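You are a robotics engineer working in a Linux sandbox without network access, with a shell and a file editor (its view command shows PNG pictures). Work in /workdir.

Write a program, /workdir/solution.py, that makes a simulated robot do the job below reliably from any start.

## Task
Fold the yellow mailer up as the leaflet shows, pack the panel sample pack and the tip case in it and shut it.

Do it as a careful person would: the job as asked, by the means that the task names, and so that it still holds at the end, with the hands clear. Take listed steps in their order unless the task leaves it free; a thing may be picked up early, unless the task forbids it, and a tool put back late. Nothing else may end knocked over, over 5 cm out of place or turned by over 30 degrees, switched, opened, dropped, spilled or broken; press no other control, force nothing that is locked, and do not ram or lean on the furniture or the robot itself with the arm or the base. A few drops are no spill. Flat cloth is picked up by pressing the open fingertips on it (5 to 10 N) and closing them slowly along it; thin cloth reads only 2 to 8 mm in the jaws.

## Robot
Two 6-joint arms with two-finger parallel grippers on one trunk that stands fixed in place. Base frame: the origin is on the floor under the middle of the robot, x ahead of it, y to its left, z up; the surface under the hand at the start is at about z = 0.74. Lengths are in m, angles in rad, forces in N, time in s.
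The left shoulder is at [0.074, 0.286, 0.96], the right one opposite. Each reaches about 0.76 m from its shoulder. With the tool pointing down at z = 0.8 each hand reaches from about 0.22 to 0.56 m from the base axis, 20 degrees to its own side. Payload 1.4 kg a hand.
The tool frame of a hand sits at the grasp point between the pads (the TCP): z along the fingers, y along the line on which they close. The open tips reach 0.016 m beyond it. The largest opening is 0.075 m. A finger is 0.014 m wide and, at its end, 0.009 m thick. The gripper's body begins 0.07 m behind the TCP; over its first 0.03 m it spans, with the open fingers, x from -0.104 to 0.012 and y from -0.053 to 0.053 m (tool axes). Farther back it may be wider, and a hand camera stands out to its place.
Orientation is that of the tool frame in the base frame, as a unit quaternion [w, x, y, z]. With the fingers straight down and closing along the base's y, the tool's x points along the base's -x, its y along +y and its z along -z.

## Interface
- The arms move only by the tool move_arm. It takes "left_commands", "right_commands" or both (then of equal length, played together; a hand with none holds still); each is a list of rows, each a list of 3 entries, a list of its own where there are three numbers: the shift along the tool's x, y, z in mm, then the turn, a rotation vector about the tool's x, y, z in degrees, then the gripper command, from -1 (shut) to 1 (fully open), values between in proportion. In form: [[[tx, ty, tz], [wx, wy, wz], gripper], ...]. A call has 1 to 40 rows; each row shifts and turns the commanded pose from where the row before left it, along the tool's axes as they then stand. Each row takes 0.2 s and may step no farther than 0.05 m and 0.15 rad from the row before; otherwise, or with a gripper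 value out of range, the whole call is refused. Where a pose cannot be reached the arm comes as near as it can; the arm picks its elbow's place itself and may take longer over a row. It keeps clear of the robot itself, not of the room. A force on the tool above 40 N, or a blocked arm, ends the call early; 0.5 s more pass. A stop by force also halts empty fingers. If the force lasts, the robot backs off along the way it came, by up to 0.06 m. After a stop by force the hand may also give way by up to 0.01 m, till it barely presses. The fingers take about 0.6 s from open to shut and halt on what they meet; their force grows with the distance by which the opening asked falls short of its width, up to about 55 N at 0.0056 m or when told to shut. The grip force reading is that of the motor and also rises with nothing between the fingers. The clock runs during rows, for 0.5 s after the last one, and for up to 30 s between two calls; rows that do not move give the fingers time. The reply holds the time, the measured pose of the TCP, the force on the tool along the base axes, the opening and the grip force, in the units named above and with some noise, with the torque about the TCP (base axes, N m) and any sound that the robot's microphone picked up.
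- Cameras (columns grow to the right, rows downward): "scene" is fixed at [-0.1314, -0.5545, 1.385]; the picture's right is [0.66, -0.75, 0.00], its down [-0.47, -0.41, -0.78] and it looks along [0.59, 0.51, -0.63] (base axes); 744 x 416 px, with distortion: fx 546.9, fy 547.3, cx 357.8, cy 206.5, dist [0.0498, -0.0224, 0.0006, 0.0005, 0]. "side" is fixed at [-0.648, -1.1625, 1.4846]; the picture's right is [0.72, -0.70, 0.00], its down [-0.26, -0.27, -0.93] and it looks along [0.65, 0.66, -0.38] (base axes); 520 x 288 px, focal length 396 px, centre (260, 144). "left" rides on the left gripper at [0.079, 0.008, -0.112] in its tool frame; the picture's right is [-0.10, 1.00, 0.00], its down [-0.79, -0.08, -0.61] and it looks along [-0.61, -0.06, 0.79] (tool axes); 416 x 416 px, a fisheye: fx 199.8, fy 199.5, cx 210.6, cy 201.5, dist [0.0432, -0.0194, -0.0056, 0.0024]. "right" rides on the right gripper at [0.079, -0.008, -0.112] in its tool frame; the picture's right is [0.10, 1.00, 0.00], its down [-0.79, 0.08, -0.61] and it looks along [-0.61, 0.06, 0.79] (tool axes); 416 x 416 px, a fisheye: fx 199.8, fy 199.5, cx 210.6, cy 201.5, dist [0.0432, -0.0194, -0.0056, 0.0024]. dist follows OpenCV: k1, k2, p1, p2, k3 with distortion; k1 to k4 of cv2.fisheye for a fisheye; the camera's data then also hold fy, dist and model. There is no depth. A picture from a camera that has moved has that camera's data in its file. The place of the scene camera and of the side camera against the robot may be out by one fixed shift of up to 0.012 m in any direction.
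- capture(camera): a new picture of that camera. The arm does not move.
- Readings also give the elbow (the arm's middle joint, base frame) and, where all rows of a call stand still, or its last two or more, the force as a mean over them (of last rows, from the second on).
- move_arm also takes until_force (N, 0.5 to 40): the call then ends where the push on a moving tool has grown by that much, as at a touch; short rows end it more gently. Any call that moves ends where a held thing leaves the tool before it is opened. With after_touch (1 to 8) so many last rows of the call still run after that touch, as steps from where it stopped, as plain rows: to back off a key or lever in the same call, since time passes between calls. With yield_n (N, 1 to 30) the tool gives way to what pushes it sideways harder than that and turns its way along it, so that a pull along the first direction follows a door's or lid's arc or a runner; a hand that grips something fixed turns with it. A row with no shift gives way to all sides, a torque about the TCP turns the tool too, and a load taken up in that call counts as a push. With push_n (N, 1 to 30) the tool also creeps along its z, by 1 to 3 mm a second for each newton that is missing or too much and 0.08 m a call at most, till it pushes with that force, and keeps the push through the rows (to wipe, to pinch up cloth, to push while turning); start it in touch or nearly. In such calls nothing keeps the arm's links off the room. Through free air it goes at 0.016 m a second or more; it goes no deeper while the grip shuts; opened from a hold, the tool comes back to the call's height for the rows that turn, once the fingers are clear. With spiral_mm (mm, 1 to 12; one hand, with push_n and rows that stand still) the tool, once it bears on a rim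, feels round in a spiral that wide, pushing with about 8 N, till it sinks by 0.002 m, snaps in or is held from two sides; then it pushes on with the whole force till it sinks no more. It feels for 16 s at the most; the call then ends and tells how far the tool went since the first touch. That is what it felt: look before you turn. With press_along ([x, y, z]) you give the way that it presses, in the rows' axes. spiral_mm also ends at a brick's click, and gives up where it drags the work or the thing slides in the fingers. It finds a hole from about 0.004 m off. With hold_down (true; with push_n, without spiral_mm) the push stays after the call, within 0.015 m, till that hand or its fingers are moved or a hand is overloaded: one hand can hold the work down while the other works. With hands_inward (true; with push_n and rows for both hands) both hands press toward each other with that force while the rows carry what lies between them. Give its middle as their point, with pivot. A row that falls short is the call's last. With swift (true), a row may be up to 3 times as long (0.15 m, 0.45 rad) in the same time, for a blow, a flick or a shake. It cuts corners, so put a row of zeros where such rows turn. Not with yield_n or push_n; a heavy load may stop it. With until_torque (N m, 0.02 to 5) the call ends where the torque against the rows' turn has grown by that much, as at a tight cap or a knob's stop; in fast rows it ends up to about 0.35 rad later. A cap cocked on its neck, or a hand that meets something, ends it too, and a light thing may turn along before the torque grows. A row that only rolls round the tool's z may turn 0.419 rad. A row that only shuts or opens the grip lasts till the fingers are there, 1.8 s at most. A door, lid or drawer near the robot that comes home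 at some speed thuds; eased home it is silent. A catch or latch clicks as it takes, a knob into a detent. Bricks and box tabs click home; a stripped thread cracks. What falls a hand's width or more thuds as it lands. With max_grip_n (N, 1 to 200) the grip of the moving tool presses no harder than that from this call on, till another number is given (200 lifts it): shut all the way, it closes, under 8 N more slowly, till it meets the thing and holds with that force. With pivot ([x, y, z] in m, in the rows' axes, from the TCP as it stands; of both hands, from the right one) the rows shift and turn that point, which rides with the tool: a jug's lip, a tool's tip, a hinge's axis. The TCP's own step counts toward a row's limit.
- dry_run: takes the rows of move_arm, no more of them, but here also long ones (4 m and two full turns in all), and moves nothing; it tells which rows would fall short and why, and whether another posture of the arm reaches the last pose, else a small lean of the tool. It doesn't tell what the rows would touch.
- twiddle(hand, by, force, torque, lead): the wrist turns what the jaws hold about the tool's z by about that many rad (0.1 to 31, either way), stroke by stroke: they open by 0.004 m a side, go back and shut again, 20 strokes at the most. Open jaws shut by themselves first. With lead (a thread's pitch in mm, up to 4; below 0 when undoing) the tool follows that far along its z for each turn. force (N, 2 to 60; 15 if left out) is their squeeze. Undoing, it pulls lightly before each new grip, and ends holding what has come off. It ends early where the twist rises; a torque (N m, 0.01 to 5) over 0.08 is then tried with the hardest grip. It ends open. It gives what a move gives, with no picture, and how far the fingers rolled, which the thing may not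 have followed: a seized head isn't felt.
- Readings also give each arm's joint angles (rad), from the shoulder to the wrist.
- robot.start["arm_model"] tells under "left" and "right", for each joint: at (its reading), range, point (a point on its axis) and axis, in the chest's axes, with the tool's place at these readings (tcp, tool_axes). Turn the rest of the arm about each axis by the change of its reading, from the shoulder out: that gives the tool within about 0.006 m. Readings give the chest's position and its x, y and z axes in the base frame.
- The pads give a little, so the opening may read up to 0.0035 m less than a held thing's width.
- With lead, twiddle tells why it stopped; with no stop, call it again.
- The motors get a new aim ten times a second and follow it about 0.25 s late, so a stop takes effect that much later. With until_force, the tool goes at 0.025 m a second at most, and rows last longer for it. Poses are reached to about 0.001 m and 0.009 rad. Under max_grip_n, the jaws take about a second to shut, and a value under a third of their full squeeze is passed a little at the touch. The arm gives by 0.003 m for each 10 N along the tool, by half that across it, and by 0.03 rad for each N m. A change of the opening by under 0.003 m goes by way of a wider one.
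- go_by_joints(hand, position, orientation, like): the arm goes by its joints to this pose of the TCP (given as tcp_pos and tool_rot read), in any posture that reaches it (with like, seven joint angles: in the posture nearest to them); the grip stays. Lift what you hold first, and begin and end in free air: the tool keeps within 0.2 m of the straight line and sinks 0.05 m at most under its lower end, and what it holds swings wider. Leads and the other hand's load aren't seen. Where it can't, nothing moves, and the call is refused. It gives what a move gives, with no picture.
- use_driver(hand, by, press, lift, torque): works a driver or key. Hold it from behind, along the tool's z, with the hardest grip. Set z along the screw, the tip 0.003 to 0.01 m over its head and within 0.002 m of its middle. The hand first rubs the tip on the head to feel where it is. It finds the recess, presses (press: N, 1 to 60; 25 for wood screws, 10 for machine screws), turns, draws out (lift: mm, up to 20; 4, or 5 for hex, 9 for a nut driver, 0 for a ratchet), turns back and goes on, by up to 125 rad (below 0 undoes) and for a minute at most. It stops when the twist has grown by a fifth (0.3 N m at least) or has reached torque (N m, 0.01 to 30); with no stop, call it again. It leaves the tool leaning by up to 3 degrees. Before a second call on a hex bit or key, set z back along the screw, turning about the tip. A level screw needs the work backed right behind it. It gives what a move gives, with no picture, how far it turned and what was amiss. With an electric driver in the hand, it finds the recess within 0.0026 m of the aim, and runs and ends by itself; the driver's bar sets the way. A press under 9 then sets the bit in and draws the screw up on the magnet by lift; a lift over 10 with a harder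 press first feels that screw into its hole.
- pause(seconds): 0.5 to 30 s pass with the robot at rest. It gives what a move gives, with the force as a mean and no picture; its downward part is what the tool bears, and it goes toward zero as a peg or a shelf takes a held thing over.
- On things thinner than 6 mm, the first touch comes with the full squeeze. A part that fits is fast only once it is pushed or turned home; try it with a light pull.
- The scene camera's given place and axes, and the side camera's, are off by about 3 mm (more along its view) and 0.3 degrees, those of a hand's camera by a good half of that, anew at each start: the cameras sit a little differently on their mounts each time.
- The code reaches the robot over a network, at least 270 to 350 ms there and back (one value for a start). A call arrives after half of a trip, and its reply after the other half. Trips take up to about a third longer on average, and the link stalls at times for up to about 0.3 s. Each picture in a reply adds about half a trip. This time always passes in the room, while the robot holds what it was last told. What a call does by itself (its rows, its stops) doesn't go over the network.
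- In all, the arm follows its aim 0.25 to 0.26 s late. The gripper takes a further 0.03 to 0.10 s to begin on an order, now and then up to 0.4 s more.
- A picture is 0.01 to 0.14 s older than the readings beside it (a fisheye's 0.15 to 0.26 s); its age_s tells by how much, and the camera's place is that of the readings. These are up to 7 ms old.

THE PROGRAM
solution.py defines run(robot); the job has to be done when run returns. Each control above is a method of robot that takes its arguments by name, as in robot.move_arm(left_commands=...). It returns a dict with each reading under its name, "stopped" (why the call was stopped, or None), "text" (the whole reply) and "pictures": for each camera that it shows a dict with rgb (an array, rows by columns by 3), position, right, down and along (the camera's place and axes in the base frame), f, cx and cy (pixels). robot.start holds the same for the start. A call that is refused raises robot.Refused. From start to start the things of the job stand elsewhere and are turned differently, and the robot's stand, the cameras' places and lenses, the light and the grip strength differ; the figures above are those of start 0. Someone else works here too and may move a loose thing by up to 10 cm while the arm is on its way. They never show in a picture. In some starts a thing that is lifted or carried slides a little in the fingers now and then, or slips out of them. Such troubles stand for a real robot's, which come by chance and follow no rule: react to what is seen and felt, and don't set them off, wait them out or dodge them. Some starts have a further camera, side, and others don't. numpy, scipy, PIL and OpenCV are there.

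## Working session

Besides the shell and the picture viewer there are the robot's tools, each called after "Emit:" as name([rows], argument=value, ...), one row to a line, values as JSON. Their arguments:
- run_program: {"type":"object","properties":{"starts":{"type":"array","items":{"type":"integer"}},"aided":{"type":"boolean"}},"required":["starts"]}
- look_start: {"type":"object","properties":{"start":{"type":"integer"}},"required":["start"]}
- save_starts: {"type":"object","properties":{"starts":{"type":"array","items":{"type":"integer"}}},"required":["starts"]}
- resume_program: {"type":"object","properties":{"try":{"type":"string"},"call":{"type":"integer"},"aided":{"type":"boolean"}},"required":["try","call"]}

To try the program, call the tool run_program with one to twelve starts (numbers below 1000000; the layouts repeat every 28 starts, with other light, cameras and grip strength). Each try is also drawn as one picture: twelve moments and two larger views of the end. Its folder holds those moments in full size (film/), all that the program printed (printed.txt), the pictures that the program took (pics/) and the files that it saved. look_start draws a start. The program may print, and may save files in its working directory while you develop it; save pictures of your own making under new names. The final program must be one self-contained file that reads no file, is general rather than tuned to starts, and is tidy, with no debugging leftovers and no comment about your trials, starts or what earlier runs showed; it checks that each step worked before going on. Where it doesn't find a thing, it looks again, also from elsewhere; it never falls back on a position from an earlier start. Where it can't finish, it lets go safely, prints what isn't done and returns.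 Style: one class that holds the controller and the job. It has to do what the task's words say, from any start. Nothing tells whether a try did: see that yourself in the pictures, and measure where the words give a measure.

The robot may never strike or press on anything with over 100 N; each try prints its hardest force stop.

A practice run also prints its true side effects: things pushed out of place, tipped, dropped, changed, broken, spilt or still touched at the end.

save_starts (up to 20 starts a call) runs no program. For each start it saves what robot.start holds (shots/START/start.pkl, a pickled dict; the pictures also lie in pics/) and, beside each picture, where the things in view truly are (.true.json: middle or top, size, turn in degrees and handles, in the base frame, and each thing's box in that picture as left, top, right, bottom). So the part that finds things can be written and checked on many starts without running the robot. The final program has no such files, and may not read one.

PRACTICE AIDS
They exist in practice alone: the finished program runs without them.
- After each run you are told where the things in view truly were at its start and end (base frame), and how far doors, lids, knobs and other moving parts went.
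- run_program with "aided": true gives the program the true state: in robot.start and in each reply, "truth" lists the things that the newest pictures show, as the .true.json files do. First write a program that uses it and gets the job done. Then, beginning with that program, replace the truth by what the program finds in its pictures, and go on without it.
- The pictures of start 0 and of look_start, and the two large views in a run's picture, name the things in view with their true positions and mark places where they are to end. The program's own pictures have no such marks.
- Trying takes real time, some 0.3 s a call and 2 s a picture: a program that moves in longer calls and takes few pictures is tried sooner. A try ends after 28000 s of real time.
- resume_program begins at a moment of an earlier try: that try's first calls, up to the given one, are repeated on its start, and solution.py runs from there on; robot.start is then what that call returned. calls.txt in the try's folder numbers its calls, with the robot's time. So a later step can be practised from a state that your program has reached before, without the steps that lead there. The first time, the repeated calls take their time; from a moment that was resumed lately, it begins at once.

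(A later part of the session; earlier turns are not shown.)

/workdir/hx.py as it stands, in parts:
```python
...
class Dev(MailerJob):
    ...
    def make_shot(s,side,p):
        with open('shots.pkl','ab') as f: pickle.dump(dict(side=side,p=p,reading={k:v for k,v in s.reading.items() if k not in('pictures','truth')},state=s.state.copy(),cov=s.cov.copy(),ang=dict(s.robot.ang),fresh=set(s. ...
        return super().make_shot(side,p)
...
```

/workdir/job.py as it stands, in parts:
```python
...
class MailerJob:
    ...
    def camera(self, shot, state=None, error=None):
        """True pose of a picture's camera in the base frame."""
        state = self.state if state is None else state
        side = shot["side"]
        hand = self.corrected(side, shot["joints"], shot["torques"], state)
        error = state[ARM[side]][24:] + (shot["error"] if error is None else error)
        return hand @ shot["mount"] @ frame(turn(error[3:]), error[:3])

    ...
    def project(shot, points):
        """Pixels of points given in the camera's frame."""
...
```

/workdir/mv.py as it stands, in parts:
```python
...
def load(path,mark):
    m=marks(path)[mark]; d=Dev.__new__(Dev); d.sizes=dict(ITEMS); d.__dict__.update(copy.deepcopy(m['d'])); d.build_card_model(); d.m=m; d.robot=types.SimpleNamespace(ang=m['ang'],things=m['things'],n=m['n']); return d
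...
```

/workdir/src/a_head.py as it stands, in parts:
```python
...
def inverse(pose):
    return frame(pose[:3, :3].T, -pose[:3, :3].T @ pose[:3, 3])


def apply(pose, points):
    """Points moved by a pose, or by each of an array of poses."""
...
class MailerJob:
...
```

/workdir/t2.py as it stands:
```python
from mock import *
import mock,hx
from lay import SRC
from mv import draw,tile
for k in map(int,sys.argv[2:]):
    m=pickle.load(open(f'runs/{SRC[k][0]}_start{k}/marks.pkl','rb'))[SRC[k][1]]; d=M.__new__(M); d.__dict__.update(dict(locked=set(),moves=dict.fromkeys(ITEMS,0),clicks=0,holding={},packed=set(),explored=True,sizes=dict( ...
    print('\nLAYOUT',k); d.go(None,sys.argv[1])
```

```bash
cd /workdir && cat src/d_cam.py; cat lg.sh tt.sh mont.py
```

```text
    # ------------------------------------------------------------------ pictures

    def snap(self, side):
        return self.make_shot(side, self.robot.capture(camera=HAND[side])["pictures"][HAND[side]])

    def make_shot(self, side, picture):
        """A hand camera's picture with all that is needed to measure in it."""
        joints = self.joints(side)
        axes = Rotation.from_matrix(np.c_[picture["right"], picture["down"], picture["along"]]).as_matrix()
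        self.mounts[side].append(inverse(self.forward(side, joints)) @ frame(axes, np.array(picture["position"]) * 1000))
        rgb = picture["rgb"].astype("f4")
        shot = {"side": side, "joints": joints, "torques": self.weight_torques(side, joints), "rgb": rgb,
                "lens": picture, "mount": self.mount(side), "error": np.zeros(6)}
        shot["hidden"] = self.robot_mask(shot)
        chroma = np.minimum(rgb[..., 0], rgb[..., 1]) - rgb[..., 2]
        shot["card"] = (chroma > .3 * rgb.max(2) + 6) & (rgb[..., 0] > rgb[..., 1])
        plain = ~ndimage.binary_fill_holes((rgb.min(2) < .45 * rgb.max(2)) | (rgb.max(2) < 45) & ~shot["hidden"] | shot["card"])
        shot["evidence"] = np.where(shot["hidden"], 0, np.where(shot["card"], 1, -1 * plain)).astype("f4")
        shot["yellow"] = cv2.GaussianBlur(chroma, (0, 0), .6) / (np.median(chroma[shot["card"]]) if shot["card"].any() else 100)
        return shot

    def mount(self, side):
        mounts = np.array(self.mounts[side])
        return frame(Rotation.from_matrix(mounts[:, :3, :3]).mean().as_matrix(), mounts[:, :3, 3].mean(0))

    def camera(self, shot, state=None, error=None):
        """True pose of a picture's camera in the base frame."""
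        state = self.state if state is None else state
        side = shot["side"]
        hand = self.corrected(side, shot["joints"], shot["torques"], state)
        error = state[ARM[side]][24:] + (shot["error"] if error is None else error)
        return hand @ shot["mount"] @ frame(turn(error[3:]), error[:3])

    @staticmethod
    def project(shot, points):
        """Pixels of points given in the camera's frame."""
        lens, (k1, k2, k3, k4) = shot["lens"], shot["lens"]["dist"]
        radius = np.sqrt(points[..., 0] ** 2 + points[..., 1] ** 2) + 1e-9
        theta = np.minimum(np.arctan2(radius, points[..., 2]), 1.35)
        square = theta ** 2
        scale = theta * (1 + square * (k1 + square * (k2 + square * (k3 + square * k4)))) / radius
        return points[..., :2] * scale[..., None] * (lens["f"], lens["fy"]) + (lens["cx"], lens["cy"])

    @staticmethod
    def lookup(image, pixels):
        column, row = (np.minimum(np.maximum(pixels[..., k] + .5, 0), image.shape[1 - k] - 1).astype(int) for k in (0, 1))
        return image[row, column]

    @staticmethod
    def hand_parts(side, opening):
        """Corners of the convex parts of a hand, in its tool frame."""
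        def slabs(*levels):
            return np.array([(x, y, z) for xs, ys, z in levels for x in xs for y in ys], float)
        parts = []
        for sign in (1, -1):
            near, mid, far = (sign * (opening / 2 + np.array([0, t])) for t in (5, 17, 23))
            parts.append(slabs(((-7, 6), near, TIP), ((-45, 10), mid, -35)))
            parts.append(slabs(((-45, 10), mid, -35), ((-85, 12), far, -68)))
        parts.append(slabs(((-104, 12), (-53, 53), -70), ((-104, 12), (-53, 53), -100)))
        parts.append(slabs(((-76, -12), (-32, 32), -100), ((-76, -12), (-32, 32), -215)))
        lens = (-8 * side - 14, -8 * side + 14)
        parts.append(slabs(((-20, 96), lens, -105), ((-20, 96), lens, -138)))
        return parts

    def robot_mask(self, shot):
        """Pixels that show the robot's hands or lie outside the lens's circle."""
        side, (rows, columns) = shot["side"], shot["rgb"].shape[:2]
        mask = np.ones((rows, columns), "u1")
        cv2.circle(mask, (columns // 2, rows // 2), int(.54 * rows), 0, -1)
        cv2.rectangle(mask, (0, 0), (columns - 1, rows - 1), 1, 3)
        width = {s: self.reading[HAND[s] + "_gripper_width"] * 1000 for s in HAND}
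        parts = [apply(inverse(shot["mount"]), part) for part in self.hand_parts(side, width[side])[:6]]
        if self.holding.get(side, (None,))[0] in ITEMS:
            size = np.array(self.sizes[self.holding[side][0]]) + (6, 6, 16)
            parts.append(apply(inverse(shot["mount"]), lattice(*[(-.5, .5)] * 3).reshape(-1, 3) * size + (0, 0, 12)))
        view, points = inverse(self.camera(shot)), self.chain(-side, self.joints(-side))[1]
        parts += [apply(view @ self.true_pose(-side), part) for part in self.hand_parts(-side, width[-side])]
        ball = np.vstack([np.eye(3), -np.eye(3)]) * 48
        parts += [apply(view, np.vstack([points[k] + ball, points[k + 1] + ball])) for k in (1, 2, 3, 4)]
        parts += [apply(view, lattice((-90, 170), (y, y + 110), (790, 848)).reshape(-1, 3)) for y in range(-440, 440, 110)]
        for part in parts:
            dense = np.vstack([(part[:, None] * t + part[None] * (1 - t)).reshape(-1, 3) for t in (0, .25, .5)])
            dense = dense[dense[:, 2] > .2 * np.linalg.norm(dense, axis=1)]
            if len(dense):
                cv2.fillConvexPoly(mask, cv2.convexHull(np.int32(self.project(shot, dense))), 1)
        return cv2.dilate(mask, np.ones((5, 5), "u1")) > 0

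    # ------------------------------------------------------------------ fitting the card to pictures

    def seen_edges(self, shot, state, error=None):
        """The edge samples that a picture should show: panels, flat places, pixels, outward normals."""
        view = self.view(shot, state, error)
        eye, frames, owners = inverse(view)[:3, 3], self.panel_frames(state), self.edge_owner
        rotations = frames[owners, :3, :3]
        sight = eye - self.folded(frames, owners, self.edge_point)
        distance = np.linalg.norm(sight, axis=1)
        sight = np.einsum("nji,nj->ni", rotations, sight / distance[:, None])
        flat = self.edge_point + np.sign(sight[:, 2:]) * UP * CARD / 2
        points = self.folded(frames, owners, flat)
        outward = np.einsum("nij,nj->ni", rotations, self.edge_normal)
        along = np.cross(rotations[:, :, 2], outward)
        pixels = self.project(shot, apply(view, points))
        tangent = self.project(shot, apply(view, points + .1 * along)) - pixels
        normal = np.c_[-tangent[:, 1], tangent[:, 0]] / (np.linalg.norm(tangent, axis=1)[:, None] + 1e-9)
        normal *= np.sign(((self.project(shot, apply(view, points + .1 * outward)) - pixels) * normal).sum(1))[:, None]
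        covered = self.first_hit(frames, eye, points - outward, owners) < 1
        backed = np.isfinite(self.first_hit(frames, eye, points + 3 * outward, owners))
        dark_rim = self.edge_cut & ((self.edge_normal * sight).sum(1) * CARD * shot["lens"]["f"] / distance > .8)
        good = ~covered & (~backed | dark_rim | self.edge_slot) & (np.abs(sight[:, 2]) > .13)
        good &= ~self.lookup(shot["hidden"], pixels) & (points[:, 2] > -1)
        return owners[good], flat[good], pixels[good], normal[good]

    def edge_strength(self, shot, pixels, normals, reach):
        """Offsets along the normals, and how sharply the yellow ends at each of them."""
        offsets = np.arange(-reach - 1, reach + 1.01, .5)
        line = (pixels[:, None] + offsets[None, :, None] * normals[:, None]).astype("f4")
        yellow = cv2.remap(shot["yellow"], line[..., 0], line[..., 1], cv2.INTER_LINEAR)
        drop = (yellow[:, :-4] - yellow[:, 4:]) * (yellow[:, :-4] > .35)
        return offsets[2:-2], np.where(self.lookup(shot["hidden"], line[:, 2:-2]), 0, drop)

    def silhouette(self, shot, state):
        """Points of the box frame that should look like card (+1) and points that should not (-1)."""
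        frames, eye = self.panel_frames(state), inverse(self.view(shot, state))[:3, 3]
        owners, points, normals = self.edge_owner[::3], self.edge_point[::3], self.edge_normal[::3]
        beside = self.folded(frames, owners, points + 7 * normals)
        bare = np.isinf(self.first_hit(frames, eye, beside, -1)) & (beside[:, 2] > -1)
        within = np.vstack([self.folded(frames, owners, points - 6 * normals)[bare],
                            self.folded(frames, self.face_owner[::3], self.face_point[::3])])
        return np.vstack([within, beside[bare]]), np.r_[np.ones(len(within)), -np.ones(bare.sum())]

    def search(self, shot, shift, yaw):
        """The state with the box where its outline fits a picture best, and a score of that fit."""
        points, signs = self.silhouette(shot, self.state)
        evidence = cv2.GaussianBlur(shot["evidence"], (0, 0), 1.5)
        view, state = inverse(self.camera(shot)), self.state.copy()
        shifts, yaws = (size * np.arange(-(reach // size), reach // size + 1) for reach, size in ((shift, 24), (yaw, 10)))
        score = lambda places: self.lookup(evidence, self.project(shot, apply(view @ planar(*places.T), points))) @ signs
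        state[BOX], best = self.refine(score, state[BOX] + lattice(shifts, shifts, 0, yaws).reshape(-1, 4), np.array([24.0, 24, 0, 10]))
        return state, best / len(points)

    @staticmethod
    def refine(score, places, step):
        """From a coarse grid of places (x, y, z, yaw), close in on the one that scores best."""
        for _ in range(6):
            scores = np.concatenate([score(part) for part in np.array_split(places, len(places) // 2000 + 1)])
            best, step = places[np.argsort(-scores)[:12]], step / 2
            places = best[:, None] + step * lattice((-1, 0, 1), (-1, 0, 1), 0, (-1, 0, 1)).reshape(-1, 4)
            places = np.unique(places.reshape(-1, 4), axis=0)
        return best[0], scores.max()

    def view(self, shot, state, error=None):
        """The map from the box frame to a picture's camera."""
        return inverse(self.camera(shot, state, error)) @ self.box(state)

    def twists(self, shot, state):
        """How the box shifts and turns before the camera, in its own frame, with each entry of the state."""
        twists, back = np.zeros((6, len(state))), inverse(self.view(shot, state, state[SHOT]))
        for index in np.r_[ARM[shot["side"]], SHOT, BOX]:
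            nudged = state.copy()
            nudged[index] += 1e-4
            change = back @ self.view(shot, nudged, nudged[SHOT])
            twists[:, index] = np.r_[change[:3, 3], change[2, 1], change[0, 2], change[1, 0]] / 1e-4
        return twists

    def slopes(self, shot, state, twists, owners, flat, normals):
        """How far edge samples move along their normals in a picture with each entry of the state."""
        frames, view = self.panel_frames(state), self.view(shot, state, state[SHOT])
        points = self.folded(frames, owners, flat)
        pixels = self.project(shot, apply(view, points + np.eye(4, 3)[:, None] * .01))
        pull = ((pixels[:3] - pixels[3]) * normals).sum(-1).T / .01
        wrench = np.c_[pull, np.cross(points, pull)]
        axes = np.radians(frames[:, :3, :3] @ CREASE_AXES[..., None])[..., 0]
        screws = np.c_[np.cross(self.folded(frames, np.arange(len(frames)), CREASE_POINTS), axes), axes]
        slopes = wrench @ twists
        slopes[:, FOLD:] = wrench @ screws.T * RIDES[owners]
        return slopes

    def fit(self, shot, start=None):
        """Update the state from the card's edges in a picture. Gives the share of edges found."""
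        for index, spread in zip(range(SHOT.start, SHOT.stop), SHOT_SPREAD):
            self.loosen(index, spread, 0)
        prior = np.linalg.inv(self.cov)
        state, information, found = (self.state if start is None else start).copy(), prior, 0.0
        state[SHOT] = 0
        twists = self.twists(shot, state)
        for widest in (20, 14, 10, 7, 5, 3, 3):
            owners, flat, pixels, normals = self.seen_edges(shot, state, state[SHOT])
            if len(owners) < 12:
                return 0.0
            jacobian = self.slopes(shot, state, twists, owners, flat, normals)
            reach = np.clip(2 + 3 * np.sqrt(((jacobian @ self.cov) * jacobian).sum(1)), 3, widest)
            offsets, drop = self.edge_strength(shot, pixels, normals, widest)
            weighted = np.minimum(drop, .3 + .3 * drop) * np.maximum(1 - .6 * (offsets / reach[:, None]) ** 2, 0)
            weighted[np.abs(offsets) > reach[:, None]] = 0
            best = np.clip(weighted.argmax(1), 2, len(offsets) - 3)[:, None] + np.arange(-2, 3)
            near = np.maximum(np.take_along_axis(drop, best, 1), 0) ** 3 + 1e-9
            miss, strong = (near * offsets[best]).sum(1) / near.sum(1), weighted.max(1) > .1
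            change = np.zeros(len(state))
            for _ in range(5):
                weights = strong / (1 + ((miss - jacobian @ change) / np.maximum(.7, reach / 4)) ** 2) / 1.5 ** 2
                information = prior + (jacobian.T * weights) @ jacobian
                change = np.linalg.solve(information, jacobian.T @ (weights * miss) + prior @ (self.state - state))
            state += change
            found = np.mean(strong & (np.abs(miss - jacobian @ change) < 1.2))
        if found > .5:
            cov = np.linalg.inv(information)
            self.state, self.cov, shot["error"] = state, (cov + cov.T) / 2, state[SHOT].copy()
        return found

    def outline(self, shot, state):
        """The pixels that the card would cover."""
        points = self.folded(self.panel_frames(state), self.edge_owner, self.edge_point)
        pixels = np.int32(4 * self.project(shot, apply(self.view(shot, state), points)))
        mask = np.zeros(shot["card"].shape, "u1")
        for index in range(len(PANELS)):
            cv2.fillPoly(mask, [pixels[(self.edge_owner == index) & ~self.edge_slot]], 1, shift=2)
        return mask > 0

    def agreement(self, shot, state):
        """How well a state explains a picture: card where there should be card, and edges where there should be edges."""
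        pixels, normals = self.seen_edges(shot, state)[2:]
        edges = np.clip(self.edge_strength(shot, pixels, normals, 2)[1].max(1), 0, .25) * 4 - .5 if len(pixels) else 0
        return np.sum(edges) / 2 + shot["evidence"][self.outline(shot, state)].sum() / 40

    def misfit(self, shot):
        """How much of the card's outline, and of the card seen there, is not covered by the other."""
        mask = self.outline(shot, self.state)
        labels = ndimage.label(ndimage.binary_opening(shot["evidence"] > 0, np.ones((3, 3))))[0]
        shares = np.bincount(labels[mask], minlength=labels.max() + 1) / np.bincount(labels.ravel())
        seen = (shares > .3)[labels] & (labels > 0)
        wrong = ndimage.binary_opening(mask & (shot["evidence"] < 0) | seen & ~mask, np.ones((5, 5)))
        return wrong.sum() / ((mask & (shot["evidence"] != 0)).sum() + 2000)

    def scan(self, shot, name, expected):
        """Try a crease at every angle, and take one that explains the picture so much better that it outweighs the surprise."""
        angles, scores, state = np.r_[self.angle(name), -42:130:7], [], self.state.copy()
        for state[FOLD + INDEX[name]] in angles:
            scores.append(self.agreement(shot, state) - abs(state[FOLD + INDEX[name]] - expected) / 5)
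        if max(scores) > scores[0] + 3:
            return angles[np.argmax(scores)]

    def match(self, shot, touched=()):
        """Update the state from a picture, also where the box has moved or touched creases stand otherwise than expected.

        Gives the share of the card's outline that stays unexplained.
        """
        prior, results = (self.state, self.cov), []

        def attempt(place, shift, yaw, angles):
            self.state, self.cov = prior[0].copy(), prior[1].copy()
            self.state[BOX] = place
            self.box_may_have_moved(min(shift, 8), min(yaw, 4))
            for name, angle in angles.items():
                self.expect(name, angle, 6)
            start, information = self.state.copy(), np.linalg.inv(self.cov)
            found = self.fit(shot)
            change = self.state - start
            change[SHOT] = 0
            surprise = change @ information @ change
            handicap = shift / 5 + np.abs(start - prior[0])[FOLD:].sum() / 5 + surprise / 2 + 60 * (found <= .5)
            results.append((self.agreement(shot, self.state) - handicap, self.misfit(shot), surprise < 12 and found > .55, self.state, self.cov))

        held = any(grip[0] not in ITEMS for grip in self.holding.values())
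        for shift, yaw in ((0, 0), (24, 10), (130, 40))[:3 - held]:
            self.state = prior[0]
            place = self.search(shot, shift, yaw)[0][BOX] if shift else prior[0][BOX]
            attempt(place, shift, yaw, {})
            angles = {}
            for name in touched:
                angle = self.scan(shot, name, prior[0][FOLD + INDEX[name]])
                if angle is not None:
                    self.state = self.state.copy()
                    angles[name] = self.state[FOLD + INDEX[name]] = angle
            if angles:
                attempt(place, shift, yaw, angles)
            for names in ([part + end for part in ("outer", "top", "inner")] for end in "+-"):
                if names[2] in touched and prior[0][FOLD + INDEX[names[2]]] > 30 and min(result[1] for result in results) > .02:
                    for roll in ((50, 52, 62), (30, 54, 64), (12, 55, 66), (90, 75, 105)):
                        attempt(place, shift, yaw, dict(zip(names, roll)))
            _, wrong, sound, self.state, self.cov = max(results, key=lambda result: result[0])
            if wrong < (.02 if sound else .04 * (shift > 0)):
                break
        self.why = [(round(r[0]), round(float(r[1]), 3)) for r in results]
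        return wrong

    def loose_creases(self):
        """The creases that no finished side wall holds."""
        held = [name + END[side] for side in self.locked for name in ("front ear", "back ear", "outer", "top", "inner")]
        return [name for name in list(PANELS)[1:] if name not in held + ["front", "back"] * len(self.locked)]
#!/bin/bash
# lg.sh RUNDIR [from [to]] : a run's log
d=/workdir/runs/$1; [ -d $d ] || d=$(ls -d $d* | tail -1); f=$d/log.txt
sed -n "/== ${2:-[a-z]}/,/== ${3:-zzz} /p" $f | grep -v "^!! Not" | grep -v "${X:-zzzz}" | sed 's/ dB-\?0,-\?0,-\?0//; s/ (the readings.*//; s/stopped in row/row/; s/the force on the tool passed its limit at/force/; s/; the commanded pose.*//; s/ (1 is at the shoulder)//; s/ wrong0.00//; s/ cpu [0-9]* wall/ w/; s/^!! While [^:]*:/!!/' | grep -v "^ end #[0-9]* *$" | cut -c1-${W:-125}
#!/bin/bash
# tt.sh UNTIL layouts.. : mock runs on two cores
export MALLOC_TRIM_THRESHOLD_=1000000000 MALLOC_MMAP_THRESHOLD_=1000000000 OPENBLAS_NUM_THREADS=1
u=$1; shift; n=$(( ($#+1)/2 ))
if [ $# -gt 0 ]; then timeout 550 python3 t2.py $u ${@:1:$n} > /tmp/a.out 2>&1 &
timeout 550 python3 t2.py $u ${@:$((n+1))} > /tmp/b.out 2>&1; wait; fi
cat /tmp/a.out /tmp/b.out | grep -v "^While\|^Not done" | sed 's/!! Not done.*//; s/ fm:0.*//; s/While [^:]*://' | tr -d '\n' | sed "s/LAYOUT/\nL/g; s/  */ /g; s/\.\.*/./g; s/\['[^]]*\]//g; s/approach.travel/app/g; s/, /,/g" | cut -c1-${W:-600}; echo
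"montage of a run's pictures: mont.py RUN n1 n2 .. (call numbers); scene pictures are cropped round the box"
import sys,glob,json,cv2,numpy as np
d=glob.glob(f'/workdir/runs/{sys.argv[1]}*')[0]; fs=sorted(glob.glob(d+'/pics/*.png')); T=[]
for a in sys.argv[2:]:
    f=glob.glob(d+f'/film/{a[1:]}*')[0] if a[0]=='f' else min(fs,key=lambda f:abs(int(f.split('/')[-1].split('_')[0])-int(a)))
    im=cv2.imread(f)
    if im.shape[1]>im.shape[0]:
        y=(np.minimum(im[...,2],im[...,1]).astype(int)-im[...,0]>50); y[:,int(.62*im.shape[1]):]=0; r,c=np.nonzero(y); S=int(im.shape[0]*.62)
        r0=int(np.clip(np.median(r)-S*.58,0,im.shape[0]-S)); c0=int(np.clip(np.median(c)-S/2,0,im.shape[1]-S)); im=im[r0:r0+S,c0:c0+S]
    im=cv2.resize(im,(340,340),interpolation=cv2.INTER_CUBIC); cv2.putText(im,f.split('/')[-1][:9],(4,14),0,.5,(0,0,255),1); T.append(im)
n=min(4,len(T)); T+=[0*T[0]]*(-len(T)%n)
cv2.imwrite('/workdir/v/m.png',np.vstack([np.hstack(T[i:i+n]) for i in range(0,len(T),n)]))
```

```bash
cd /workdir && (W=400 ./tt.sh sl 0 9 2>&1 | tail -30); W=220 ./lg.sh 089_start1 | head -90
```

```text
L 0.rfw2 .c+ room book -6 [ 342. -124. 742. 268.]c+ .c+ short -1 4 push_ear span:-21.c- [1 fold_ear/push_ear room:-12@[153,98,17]].c- .c+ .c+ .c- .c- .c+ .c+ .
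L 9.rfw2 .c+ room book 3 [ 318. -118. 744. -78.] [1 crease_back/let_go plate:-8@[-81,-72,22]]c+ .c+ .c- .c- [1 roll_side/raise_flap room:-18@[201,-1,15]] [1 roll_side/raise_flap room:-18@[199,0,21]].ptc2 .c+ .c- .c- .c- .c+ .

== fm call 0 t 0 w 1
gauge [11.1  7.1 -0.3  1.5] box [ 275.9 -129.1  740.3 -133.5] {'tip case': array([496.3, -36.7]), 'sample pack': array([612., -19.])}
== rfw call 47 t 108 w 161
shut w57.6 g8 #58 -62,-114,-1 ln0,-2 F0,0,25 
roll w0.0 g6 #61 -64,-83,12 ln1,44 F-4,2,-2 dB-0,-11,2 F=6
lifted w20.0 g0 #64 -61,-73,73 ln1,44 F-1,-1,-2 dB-0,-11,2 
== rfw2 call 65 t 153 w 200
shut w48.3 g5 #73 -62,-119,0 ln-1,-2 F0,-3,15 
roll w0.0 g35 #76 -64,-85,12 ln1,44 F0,1,1 dB0,-12,1 
lifted w19.8 g0 #79 -61,-76,75 ln1,45 F0,0,-3 dB1,-11,1 
== rfw3 call 80 t 181 w 232
shut w57.6 g4 #89 -63,-117,-2 ln0,-3 F-2,-6,17 dB2,-3,1 
roll w51.2 g10 #92 -63,-101,42 ln0,45 F-2,10,22 dB2,-3,-0 F=53
lifted w71.2 g0 #95 -60,-75,74 ln1,45 F0,1,-3 dB2,-3,-0 F=26
== rfw4 call 96 t 211 w 262
  SHORT#102 right True row 2 (row 2: the arm would meet the robot's body; short by 0.0 m and 0.0 rad)
  SHORT#104 right True row 2 (row 2: the arm would meet the robot's body; short by 0.0 m and 0.0 rad)
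shut w50.7 g6 #106 -62,-111,1 ln0,-3 F1,-1,8 
roll w48.2 g11 #109 -61,-94,37 ln-1,43 F0,10,24 F=69
lifted w67.8 g0 #112 -61,-73,73 ln0,45 F-5,1,-3 F=37
== fbw call 113 t 241 w 296
stage tip case 43 [ 365. -465.] #113 
picked w24.9 g28 #118 -213,144,5 ln10,11 F5,-3,0 
down w24.9 g28 #123 204,314,10 ln10,12 F0,1,1 
stage sample pack 40 [ 260. -465.] #126 
  STOP#127 row 15 (right hand): force 47 N
!! row 15 (right hand): force 47 N
  SHORT#128 right True row 7 (row 7: joint 4 at its end; short by 0.012 m and 0.0 rad)
== fbw2 call 132 t 294 w 356
stage sample pack 40 [ 260. -465.] #132 dB3,-0,0 
picked w43.2 g27 #138 -303,223,6 ln37,-9 F-1,1,2 dB3,-0,0 
down w43.2 g27 #145 272,233,10 ln-34,-21 F-1,0,1 dB3,-0,0 
astride w16.5 g10 #155 -63,-57,22 ln0,1 F-4,-4,2 dB2,8,-2 F=69
front w2.9 g18 #159 -63,-48,23 ln0,-2 F2,0,8 dB2,8,-2 F=87 fe+=-23
   see#160 watch  fe+-0/-23 
   see#162 watch  fe-1/-26 fe+-0/-52 
placed w11.7 g58 #162 -63,-55,25 ln6,7 F-8,-13,14 dB-1,-6,-2 o+=3 fe-=-26 F=94 fe+=-52
   see#164 watch wrong0.08 [(980, 0.283), (1212, 0.085)] fe-1/-63 F90/102 fe+-0/-54 [-14. -19. -20.]
placed w26.0 g58 #164 -53,-30,28 ln3,11 F-12,-15,12 dB22,-9,-20 tilt2 be+=2 fe-=-63 F=102
   see#166 watch wrong0.15 [(244, 0.465), (750, 0.147)] fe+-0/-28 [-7.  6. 20.]
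placed w2.4 g58 #166 -60,-76,35 ln-2,7 F0,-1,2 dB-9,-2,20 tilt7 B=4 o+=1 fe-=-4 be-=3 w-=3 F=92 fe+=-28
   see#169 watch  fe+-0/-28 
   see#171 watch wrong0.01  fe+-0/-28 
astride w3.7 g2 #175 60,-54,18 ln0,0 F2,1,1 dB-1,-1,0 tilt3 F=86 fe+=-7
front w2.8 g58 #179 59,-56,18 ln0,0 F0,0,-1 dB-1,-3,0 tilt3 
placed w2.8 g58 #182 57,-55,18 ln0,-1 F1,-1,2 dB0,-2,-0 tilt3 fe+=-5
room book -7 [305. -84. 740. -72.] #182 dB0,-2,-0 tilt3 
!! the front is out of the right hand's reach.
   see#185 watch  fe+-0/-14 
== fbw3 call 188 t 430 w 524
astride w3.5 g1 #194 62,-52,19 ln0,0 F1,-2,1 dB-1,0,0 tilt3 
front w2.8 g24 #198 63,-52,21 ln0,-1 F-1,3,0 tilt3 
   see#199 watch wrong0.01  fe+-14/-5 
   see#201 watch wrong0.01  fe+-14/-4 
placed w2.8 g24 #201 59,-55,21 ln0,-1 F0,-1,1 dB-2,-2,-1 tilt4 
room book -4 [ 310. -106.  740.  -62.] #201 dB-2,-2,-1 tilt4 
astride w3.5 g3 #210 50,-53,18 ln0,0 F-1,1,-1 dB-2,-1,-0 tilt3 fe+=-14
front w2.9 g25 #214 50,-53,19 ln0,0 F1,2,0 dB-2,-1,-0 tilt3 
pinned w0.0 g40 #225 -59,98,3 ln-39,19 F-11,2,18 dB1,-3,-1 tilt4 w-=1
swing106 w2.9 g26 #226 53,72,124 ln-1,15 F1,-9,-3 dB1,59,0 tilt97 B=92 lid=5 F=8
left w2.9 g26 #229 53,71,119 ln0,15 F1,-2,6 dB1,58,1 tilt96 B=96 lid=1 fe-=-12
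swing128 w2.9 g25 #231 52,118,103 ln0,12 F1,-7,4 dB-0,83,0 tilt123 B=122 F=-21
swing134 w2.9 g26 #232 51,143,91 ln0,10 F0,-9,0 dB-2,100,0 tilt135 B=132 be+=0 F=-35
swing140 w2.9 g26 #233 50,165,81 ln0,6 F1,-14,0 dB-3,115,-1 tilt147 B=137 lid=10 F=-51
swing92 w2.9 g26 #236 51,44,124 ln0,-32 F1,6,-2 dB-1,69,-1 tilt68 B=69 lid=1 be-=-0 F=-9
swing55 w2.9 g25 #238 49,-9,70 ln0,-24 F1,-2,2 dB-2,40,-1 tilt33 F=33
swing30 w2.9 g25 #239 53,-48,72 ln0,-10 F-1,-2,3 dB0,-2,0 tilt33 F=47
swing6 w2.9 g25 #240 52,-62,29 ln0,1 F0,-2,3 dB1,-10,0 tilt9 F=82
   see#241 watch  B58/68 fe--3/-12 F88/82 
placed w2.9 g25 #241 50,-53,29 ln0,1 F0,-2,3 dB-1,-1,0 tilt9 
   see#243 watch  B58/68 fe--3/-12 F88/82 
placed w2.9 g26 #243 50,-53,28 ln0,1 F0,1,2 dB-2,1,0 tilt8 
room front 31 [ 322. -106.  740.  -69.] #243 dB-2,1,0 tilt8 
   see#246 watch  fe--4/-11 
 end #246 dB-1,0,-0 tilt3 F=36
== ffw call 246 t 569 w 734
room front 28 [ 329. -103.  740.  -66.] #246 dB-1,0,-0 tilt3 
   see#249 watch  fe--4/-11 
pinned w0.0 g40 #258 -63,24,2 ln-29,-9 F-7,-4,23 fe-=-4
   see#260 watch wrong0.01  fe+-13/-4 
over w0.0 g45 #264 52,-25,21 ln31,3 F3,1,9 fe-=-52 F=153 fe+=-52
   see#267 watch  fe--11/-25 
 end #269 fe-=-25 F=77 fe+=-27
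== flbe call 269 t 632 w 805
upright front w2.4 g58 #275 38,-56,22 ln27,-6 F0,-1,3 F=85
placed w2.4 g57 #278 39,-56,24 ln27,-6 F0,0,3 
room ears 24 [ 330. -163.  740.  -96.] #278 
back ear- w0.0 g40 #283 -109,26,28 ln-45,-27 F0,4,-2 B=91 be-=61
back ear- w0.0 g40 #293 -55,37,28 ln-44,-25 F-4,-4,1 B=76 be-=150
 end #298 be-=88
```

```bash
cd /workdir && python3 mont.py 089_start1 159 160 162 163 164 166 169 182 && ls runs/089_start1/pics | head -100 | tr '\n' ' '
```

```text
000_left.json 000_left.png 000_right.json 000_right.png 000_scene.json 000_scene.png 000_side.json 000_side.png 004_left.json 004_left.png 006_left.json 006_left.png 009_left.json 009_left.png 012_right.json 012_right.png 015_right.json 015_right.png 018_right.json 018_right.png 022_right.json 022_right.png 025_right.json 025_right.png 028_right.json 028_right.png 030_right.json 030_right.png 033_right.json 033_right.png 035_right.json 035_right.png 038_right.json 038_right.png 042_left.json 042_left.png 044_left.json 044_left.png 047_left.json 047_left.png 049_left.json 049_left.png 052_left.json 052_left.png 054_left.json 054_left.png 057_left.json 057_left.png 059_left.json 059_left.png 060_scene.json 060_scene.png 064_right.json 064_right.png 077_scene.json 077_scene.png 080_scene.json 080_scene.png 081_right.json 081_right.png 083_right.json 083_right.png 094_scene.json 094_scene.png 097_scene.json 097_scene.png 098_right.json 098_right.png 100_right.json 100_right.png 112_scene.json 112_scene.png 115_scene.json 115_scene.png 116_right.json 116_right.png 118_right.json 118_right.png 131_scene.json 131_scene.png 134_scene.json 134_scene.png 135_right.json 135_right.png 137_right.json 137_right.png 150_right.json 150_right.png 154_right.json 154_right.png 157_right.json 157_right.png 160_right.json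 160_right.png 175_right.json 175_right.png 178_right.json 178_right.png 188_scene.json 188_scene.png 
```

View /workdir/v/m.png

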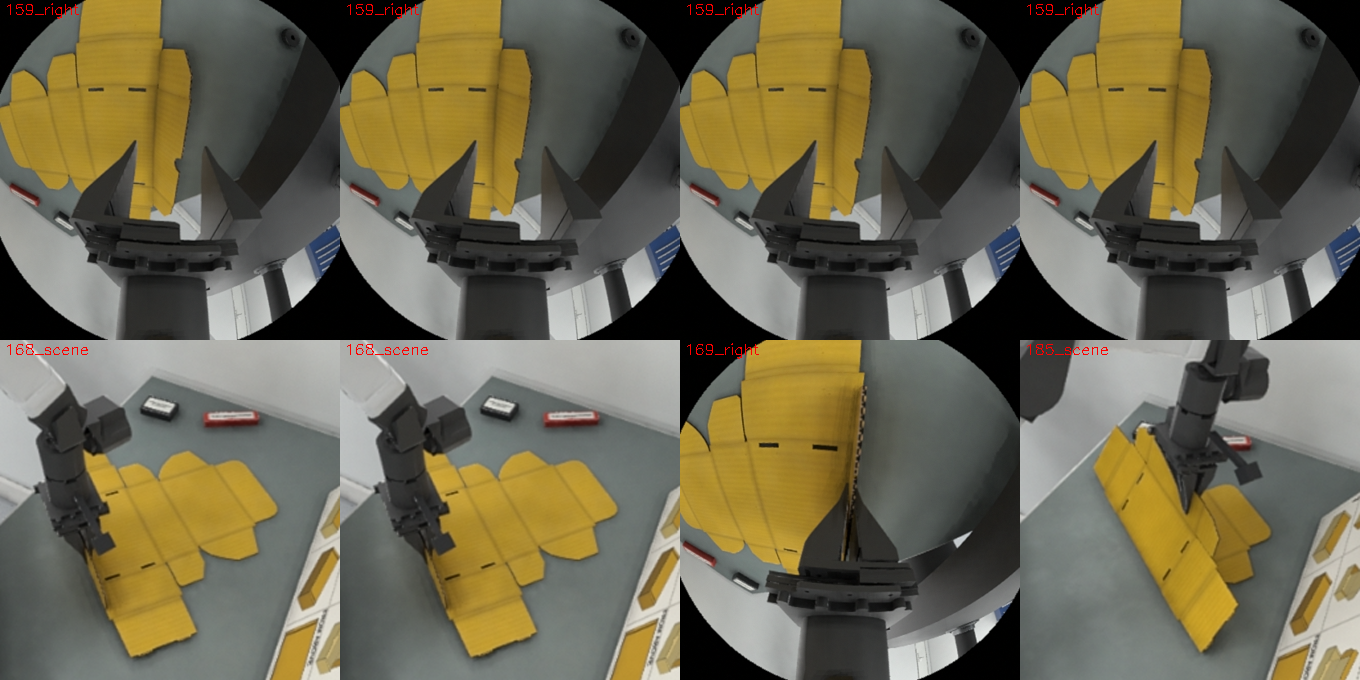

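```bash
cd /workdir && sed -i "s|^d=glob.glob(f'/workdir/runs/{sys.argv\[1\]}\*')\[0\];|d=sorted(glob.glob(f'/workdir/runs/{sys.argv[1]}*'),key=len)[0];|" mont.py && python3 mont.py 089_start1 151 156 160 162 164 166 169 182
```

```text
(no output)
```

View /workdir/v/m.png

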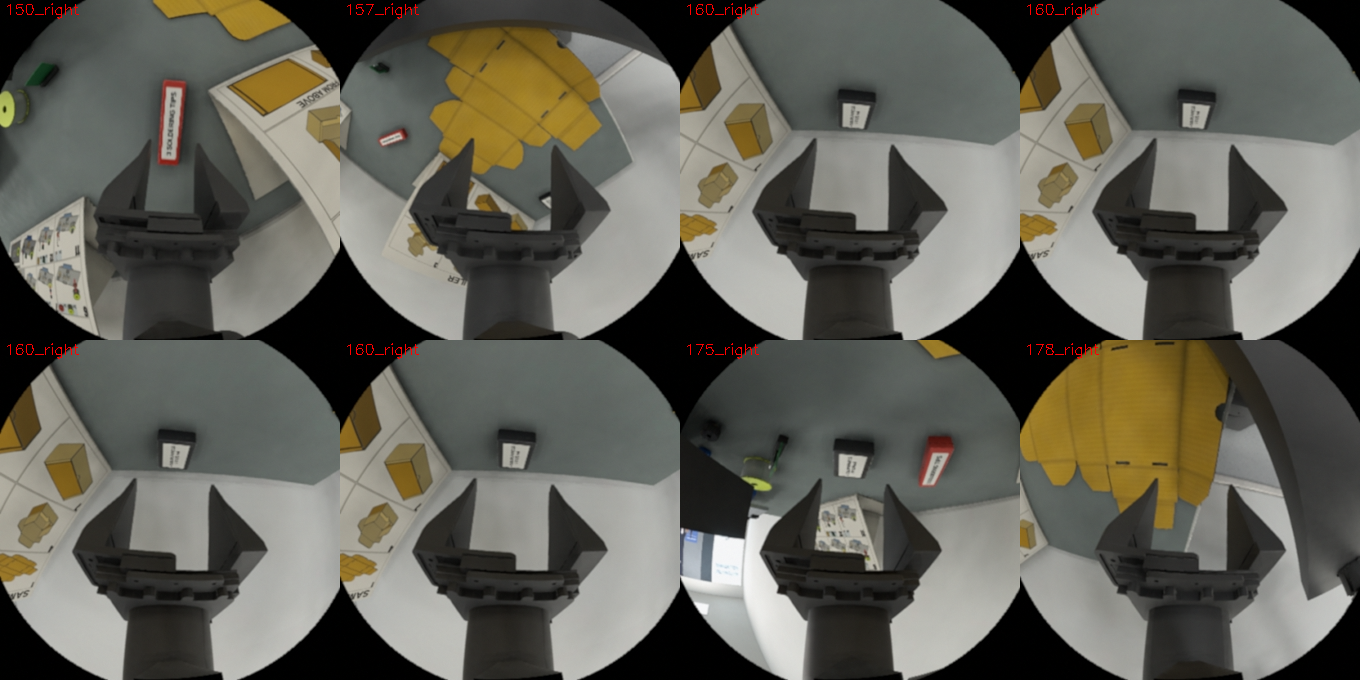

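```bash
cd /workdir && head -12 runs/089_start1/calls.txt | cut -c1-150; sed -n 155,168p runs/089_start1/calls.txt | cut -c1-150; ls runs/089_start1/pics | grep png | tr '\n' ' ' | cut -c1-1500; ls runs/089_start1
```

```text
1 3.2 s move_arm
2 5.7 s move_arm
3 6.0 s capture
4 9.6 s move_arm
5 9.9 s capture
6 12.5 s move_arm
7 12.8 s capture
8 15.2 s move_arm
9 17.5 s move_arm
10 17.8 s capture
11 20.4 s move_arm
12 20.8 s capture
155 350.4 s move_arm
156 351.6 s move_arm
157 352.7 s move_arm
158 359.2 s move_arm
159 359.5 s capture
160 360.0 s capture
161 363.9 s move_arm
162 364.3 s capture
163 368.8 s move_arm
164 369.1 s capture
165 373.2 s move_arm
166 373.6 s capture
167 377.6 s move_arm
168 380.1 s move_arm
000_left.png 000_right.png 000_scene.png 000_side.png 004_left.png 006_left.png 009_left.png 012_right.png 015_right.png 018_right.png 022_right.png 025_right.png 028_right.png 030_right.png 033_right.png 035_right.png 038_right.png 042_left.png 044_left.png 047_left.png 049_left.png 052_left.png 054_left.png 057_left.png 059_left.png 060_scene.png 064_right.png 077_scene.png 080_scene.png 081_right.png 083_right.png 094_scene.png 097_scene.png 098_right.png 100_right.png 112_scene.png 115_scene.png 116_right.png 118_right.png 131_scene.png 134_scene.png 135_right.png 137_right.png 150_right.png 154_right.png 157_right.png 160_right.png 175_right.png 178_right.png 188_scene.png 189_right.png 191_right.png 193_right.png 195_right.png 199_right.png 201_right.png 210_scene.png 211_right.png 213_right.png 216_right.png 219_right.png 222_right.png 230_scene.png 231_right.png 233_right.png 236_right.png 238_right.png 247_scene.png 248_right.png 250_left.png 265_scene.png 275_right.png 278_right.png 281_right.png 284_left.png 296_right.png 300_scene.png 303_right.png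 305_left.png 308_right.png 313_right.png 315_right.png 317_left.png 320_scene.png 325_left.png 327_left.png 330_scene.png 335_left.png 337_left.png 340_scene.png 345_left.png 348_right.png 351_left.png 354_left.png 357_left.png 359_right.png 362_scene.png 367_right.png 369_right.png 372_scene.png 377_right.png 379_right.png 382_scene.png 387_right.png 390_left.png 393_left.png 395_left.png 400_scene.png 405_left.png 406
calls.txt
film
film.png
log.txt
marks.pkl
pics
printed.txt
shots.pkl
solution.py
```

```bash
cd /workdir && python3 - <<'E'
s=open('mont.py').read()
s=s.replace("T=[]\n","T=[]\nfs=[f for f in fs if not f.split('/')[-1].startswith('000')]; cs=[int(l.split()[0]) for l in open(d+'/calls.txt') if 'capture' in l]; N=dict(zip(fs,cs))\n",1)
s=s.replace("min(fs,key=lambda f:abs(int(f.split('/')[-1].split('_')[0])-int(a)))","min(N,key=lambda f:abs(N[f]-int(a)))").replace("f.split('/')[-1][:9]","str(N.get(f,a))+f.split('/')[-1][3:9]")
open('mont.py','w').write(s)
E
python3 mont.py 089_start1 149 159 160 162 164 166 169 182
```

```text
(no output)
```

View /workdir/v/m.png

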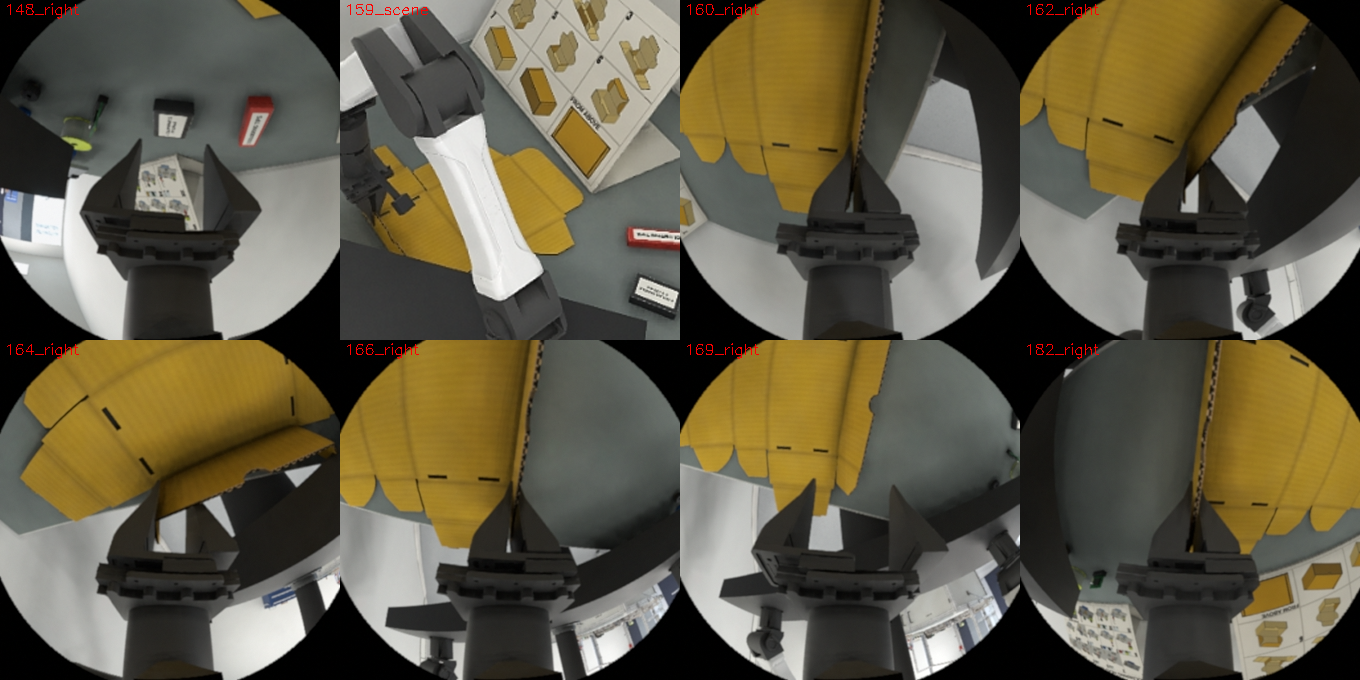

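```bash
cd /workdir && python3 - <<'E'
import cv2,numpy as np
d='runs/089_start1/pics/'
T=[cv2.resize(cv2.imread(d+f),(620,620),interpolation=cv2.INTER_CUBIC) for f in ('189_right.png','191_right.png')]
T=[np.clip((t/255.)**.6*255,0,255).astype('u1') for t in T]
s=cv2.imread(d+'000_side.png'); s=cv2.resize(s,(1240,int(1240*s.shape[0]/s.shape[1])),interpolation=cv2.INTER_CUBIC)
cv2.imwrite('v/a.png',np.vstack([np.hstack(T),s[100:600]]))
E
```

```text
(no output)
```

View /workdir/v/a.png

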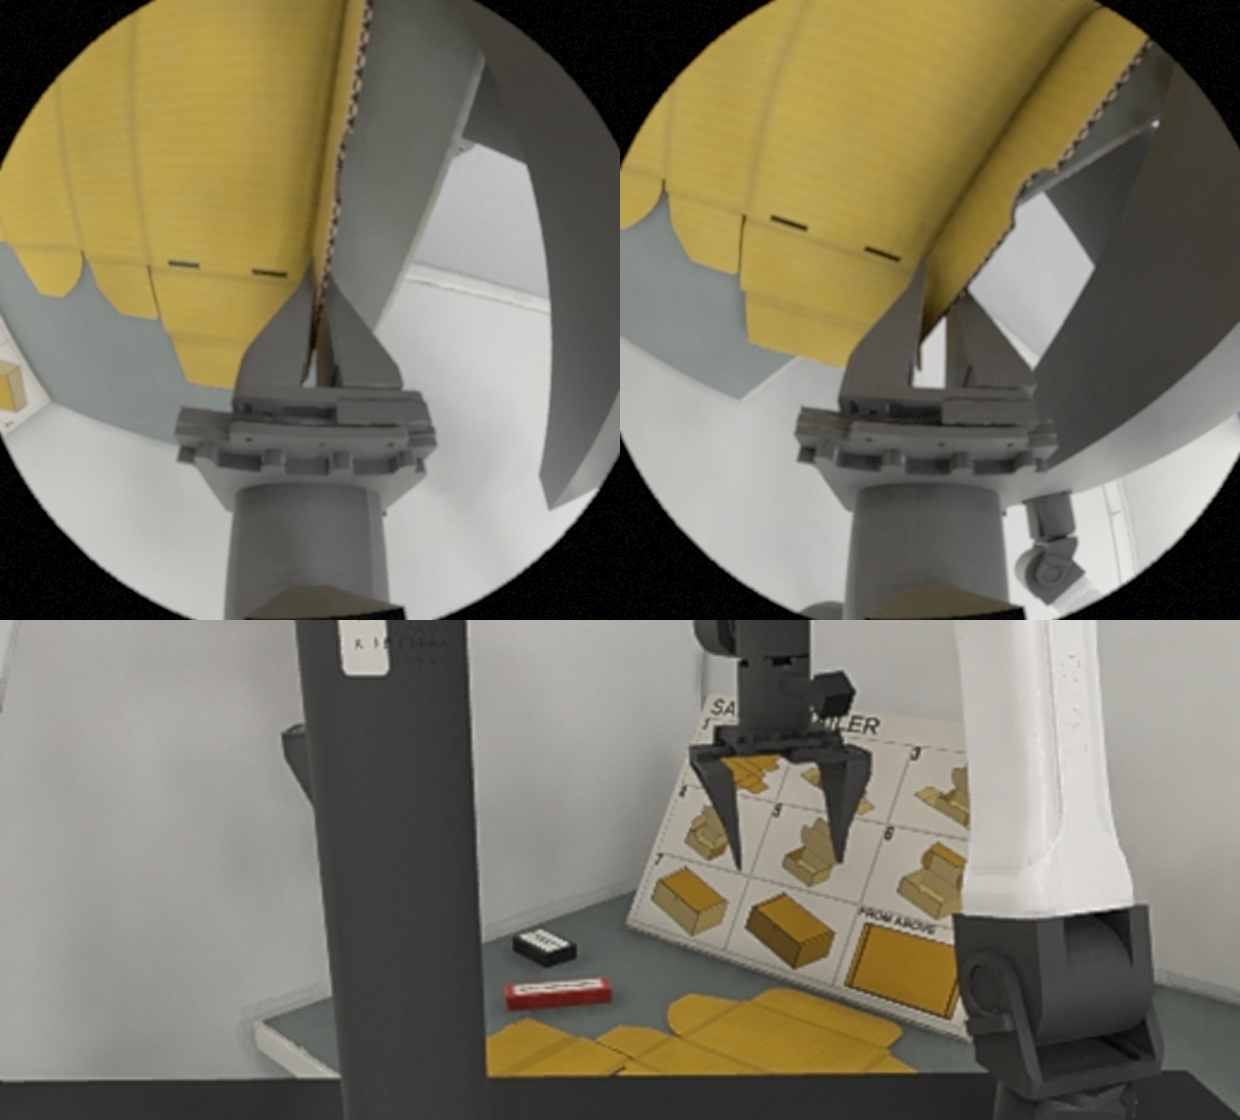

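```bash
cd /workdir && cat mv.py | head -40; python3 - <<'E'
import pickle,sys,cv2,numpy as np
from hx import *
from mv import *
def shots(d):
    f=open(f'runs/{d}/shots.pkl','rb'); o=[]
    try:
        while 1: o.append(pickle.load(f))
    except EOFError: return o
S=shots('089_start1'); T=[]
d=load('runs/089_start1','fbw') 
for n in (160,162,166):
    s=[x for x in S if x['n']==n][0]
    d.reading=s['reading']; d.state=s['state']; d.mounts=s['mounts']; d.holding={}
    sh=MailerJob.make_shot(d,s['side'],s['p']); v=inverse(d.camera(sh))
    im=cv2.resize(np.clip((s['p']['rgb']/255.)**.5*255,0,255).astype('u1')[...,::-1],None,fx=1.5,fy=1.5)
    for z,c in ((760,(0,0,255)),(775,(0,255,0)),(790,(255,0,0)),(845,(255,255,0))):
        P=apply(v,np.array([(165,y,z) for y in range(-420,420,10)])); P=P[P[:,2]>.25*np.linalg.norm(P,axis=1)]
        for p in d.project(sh,P): cv2.circle(im,tuple(np.int32(p*1.5)),1,c,-1)
    T.append(im[:,200:])
cv2.imwrite('v/a.png',np.hstack(T))
E
```

```text
"map views: mv.py RUN mark"
from hx import *
def load(path,mark):
    m=marks(path)[mark]; d=Dev.__new__(Dev); d.sizes=dict(ITEMS); d.__dict__.update(copy.deepcopy(m['d'])); d.build_card_model(); d.m=m; d.robot=types.SimpleNamespace(ang=m['ang'],things=m['things'],n=m['n']); return d
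def draw(d,boxes=(),k=2):
    im=np.zeros(d.clutter.shape+(3,),'u1'); im[d.support>0]=(90,120,100); im[d.clutter<0]=(200,200,200); im=cv2.resize(im,None,fx=k,fy=k,interpolation=0)
    px=lambda q:np.int32(((np.asarray(q)[...,:2]-MAP_CORNER)/MAP_STEP+.5)*k)
    for n,o in d.walls: t=np.array([-n[1],n[0]]); cv2.line(im,px(n*o+t*2000),px(n*o-t*2000),(255,0,255))
    for nm,P in d.items.items(): cv2.fillPoly(im,[px(apply(P,np.array([(1,1,0),(-1,1,0),(-1,-1,0),(1,-1,0)])*ITEMS[nm]/2))],(255,0,0) if nm[0]=='t' else (0,0,255))
    for st,col in ((d.state,(255,220,0)),*boxes):
        F=d.panel_frames(st)
        for i,pn in enumerate(PANELS.values()): cv2.polylines(im,[px(apply(d.box(st)@F[i],np.c_[pn[3],np.zeros(len(pn[3]))]))],True,col)
    cv2.line(im,px((165,-440)),px((165,440)),(0,255,255))
    return np.ascontiguousarray(im.transpose(1,0,2)[::-1,::-1])
def tile(T,n=3):
    while len(T)%n: T.append(T[0]*0)
    cv2.imwrite('v/a.png',np.vstack([np.hstack(T[i:i+n]) for i in range(0,len(T),n)])[...,::-1])
if __name__=='__main__':
    T=[]
    for mark in sys.argv[2:]:
      for p in sorted(glob.glob(f'runs/{sys.argv[1]}*')):
        d=load(p,mark); T.append(draw(d)); o=p[5:]+' '+mark
        for nm,P in d.items.items():
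            t=d.m['things']['tip case' if nm[0]=='t' else 'panel sample pack']; g=getattr(d,'gauge',np.zeros(4))
            o+=f" {nm} {P[:2,3]+g[:2]-np.array(t['centre'][:2])*1000} {(np.degrees(np.arctan2(P[1,0],P[0,0]))-t['yaw']+90)%180-90:.0f}"
        print(o,[(round(np.degrees(np.arctan2(n[1],n[0]))),round(v)) for n,v in d.walls])
    tile(T)
```

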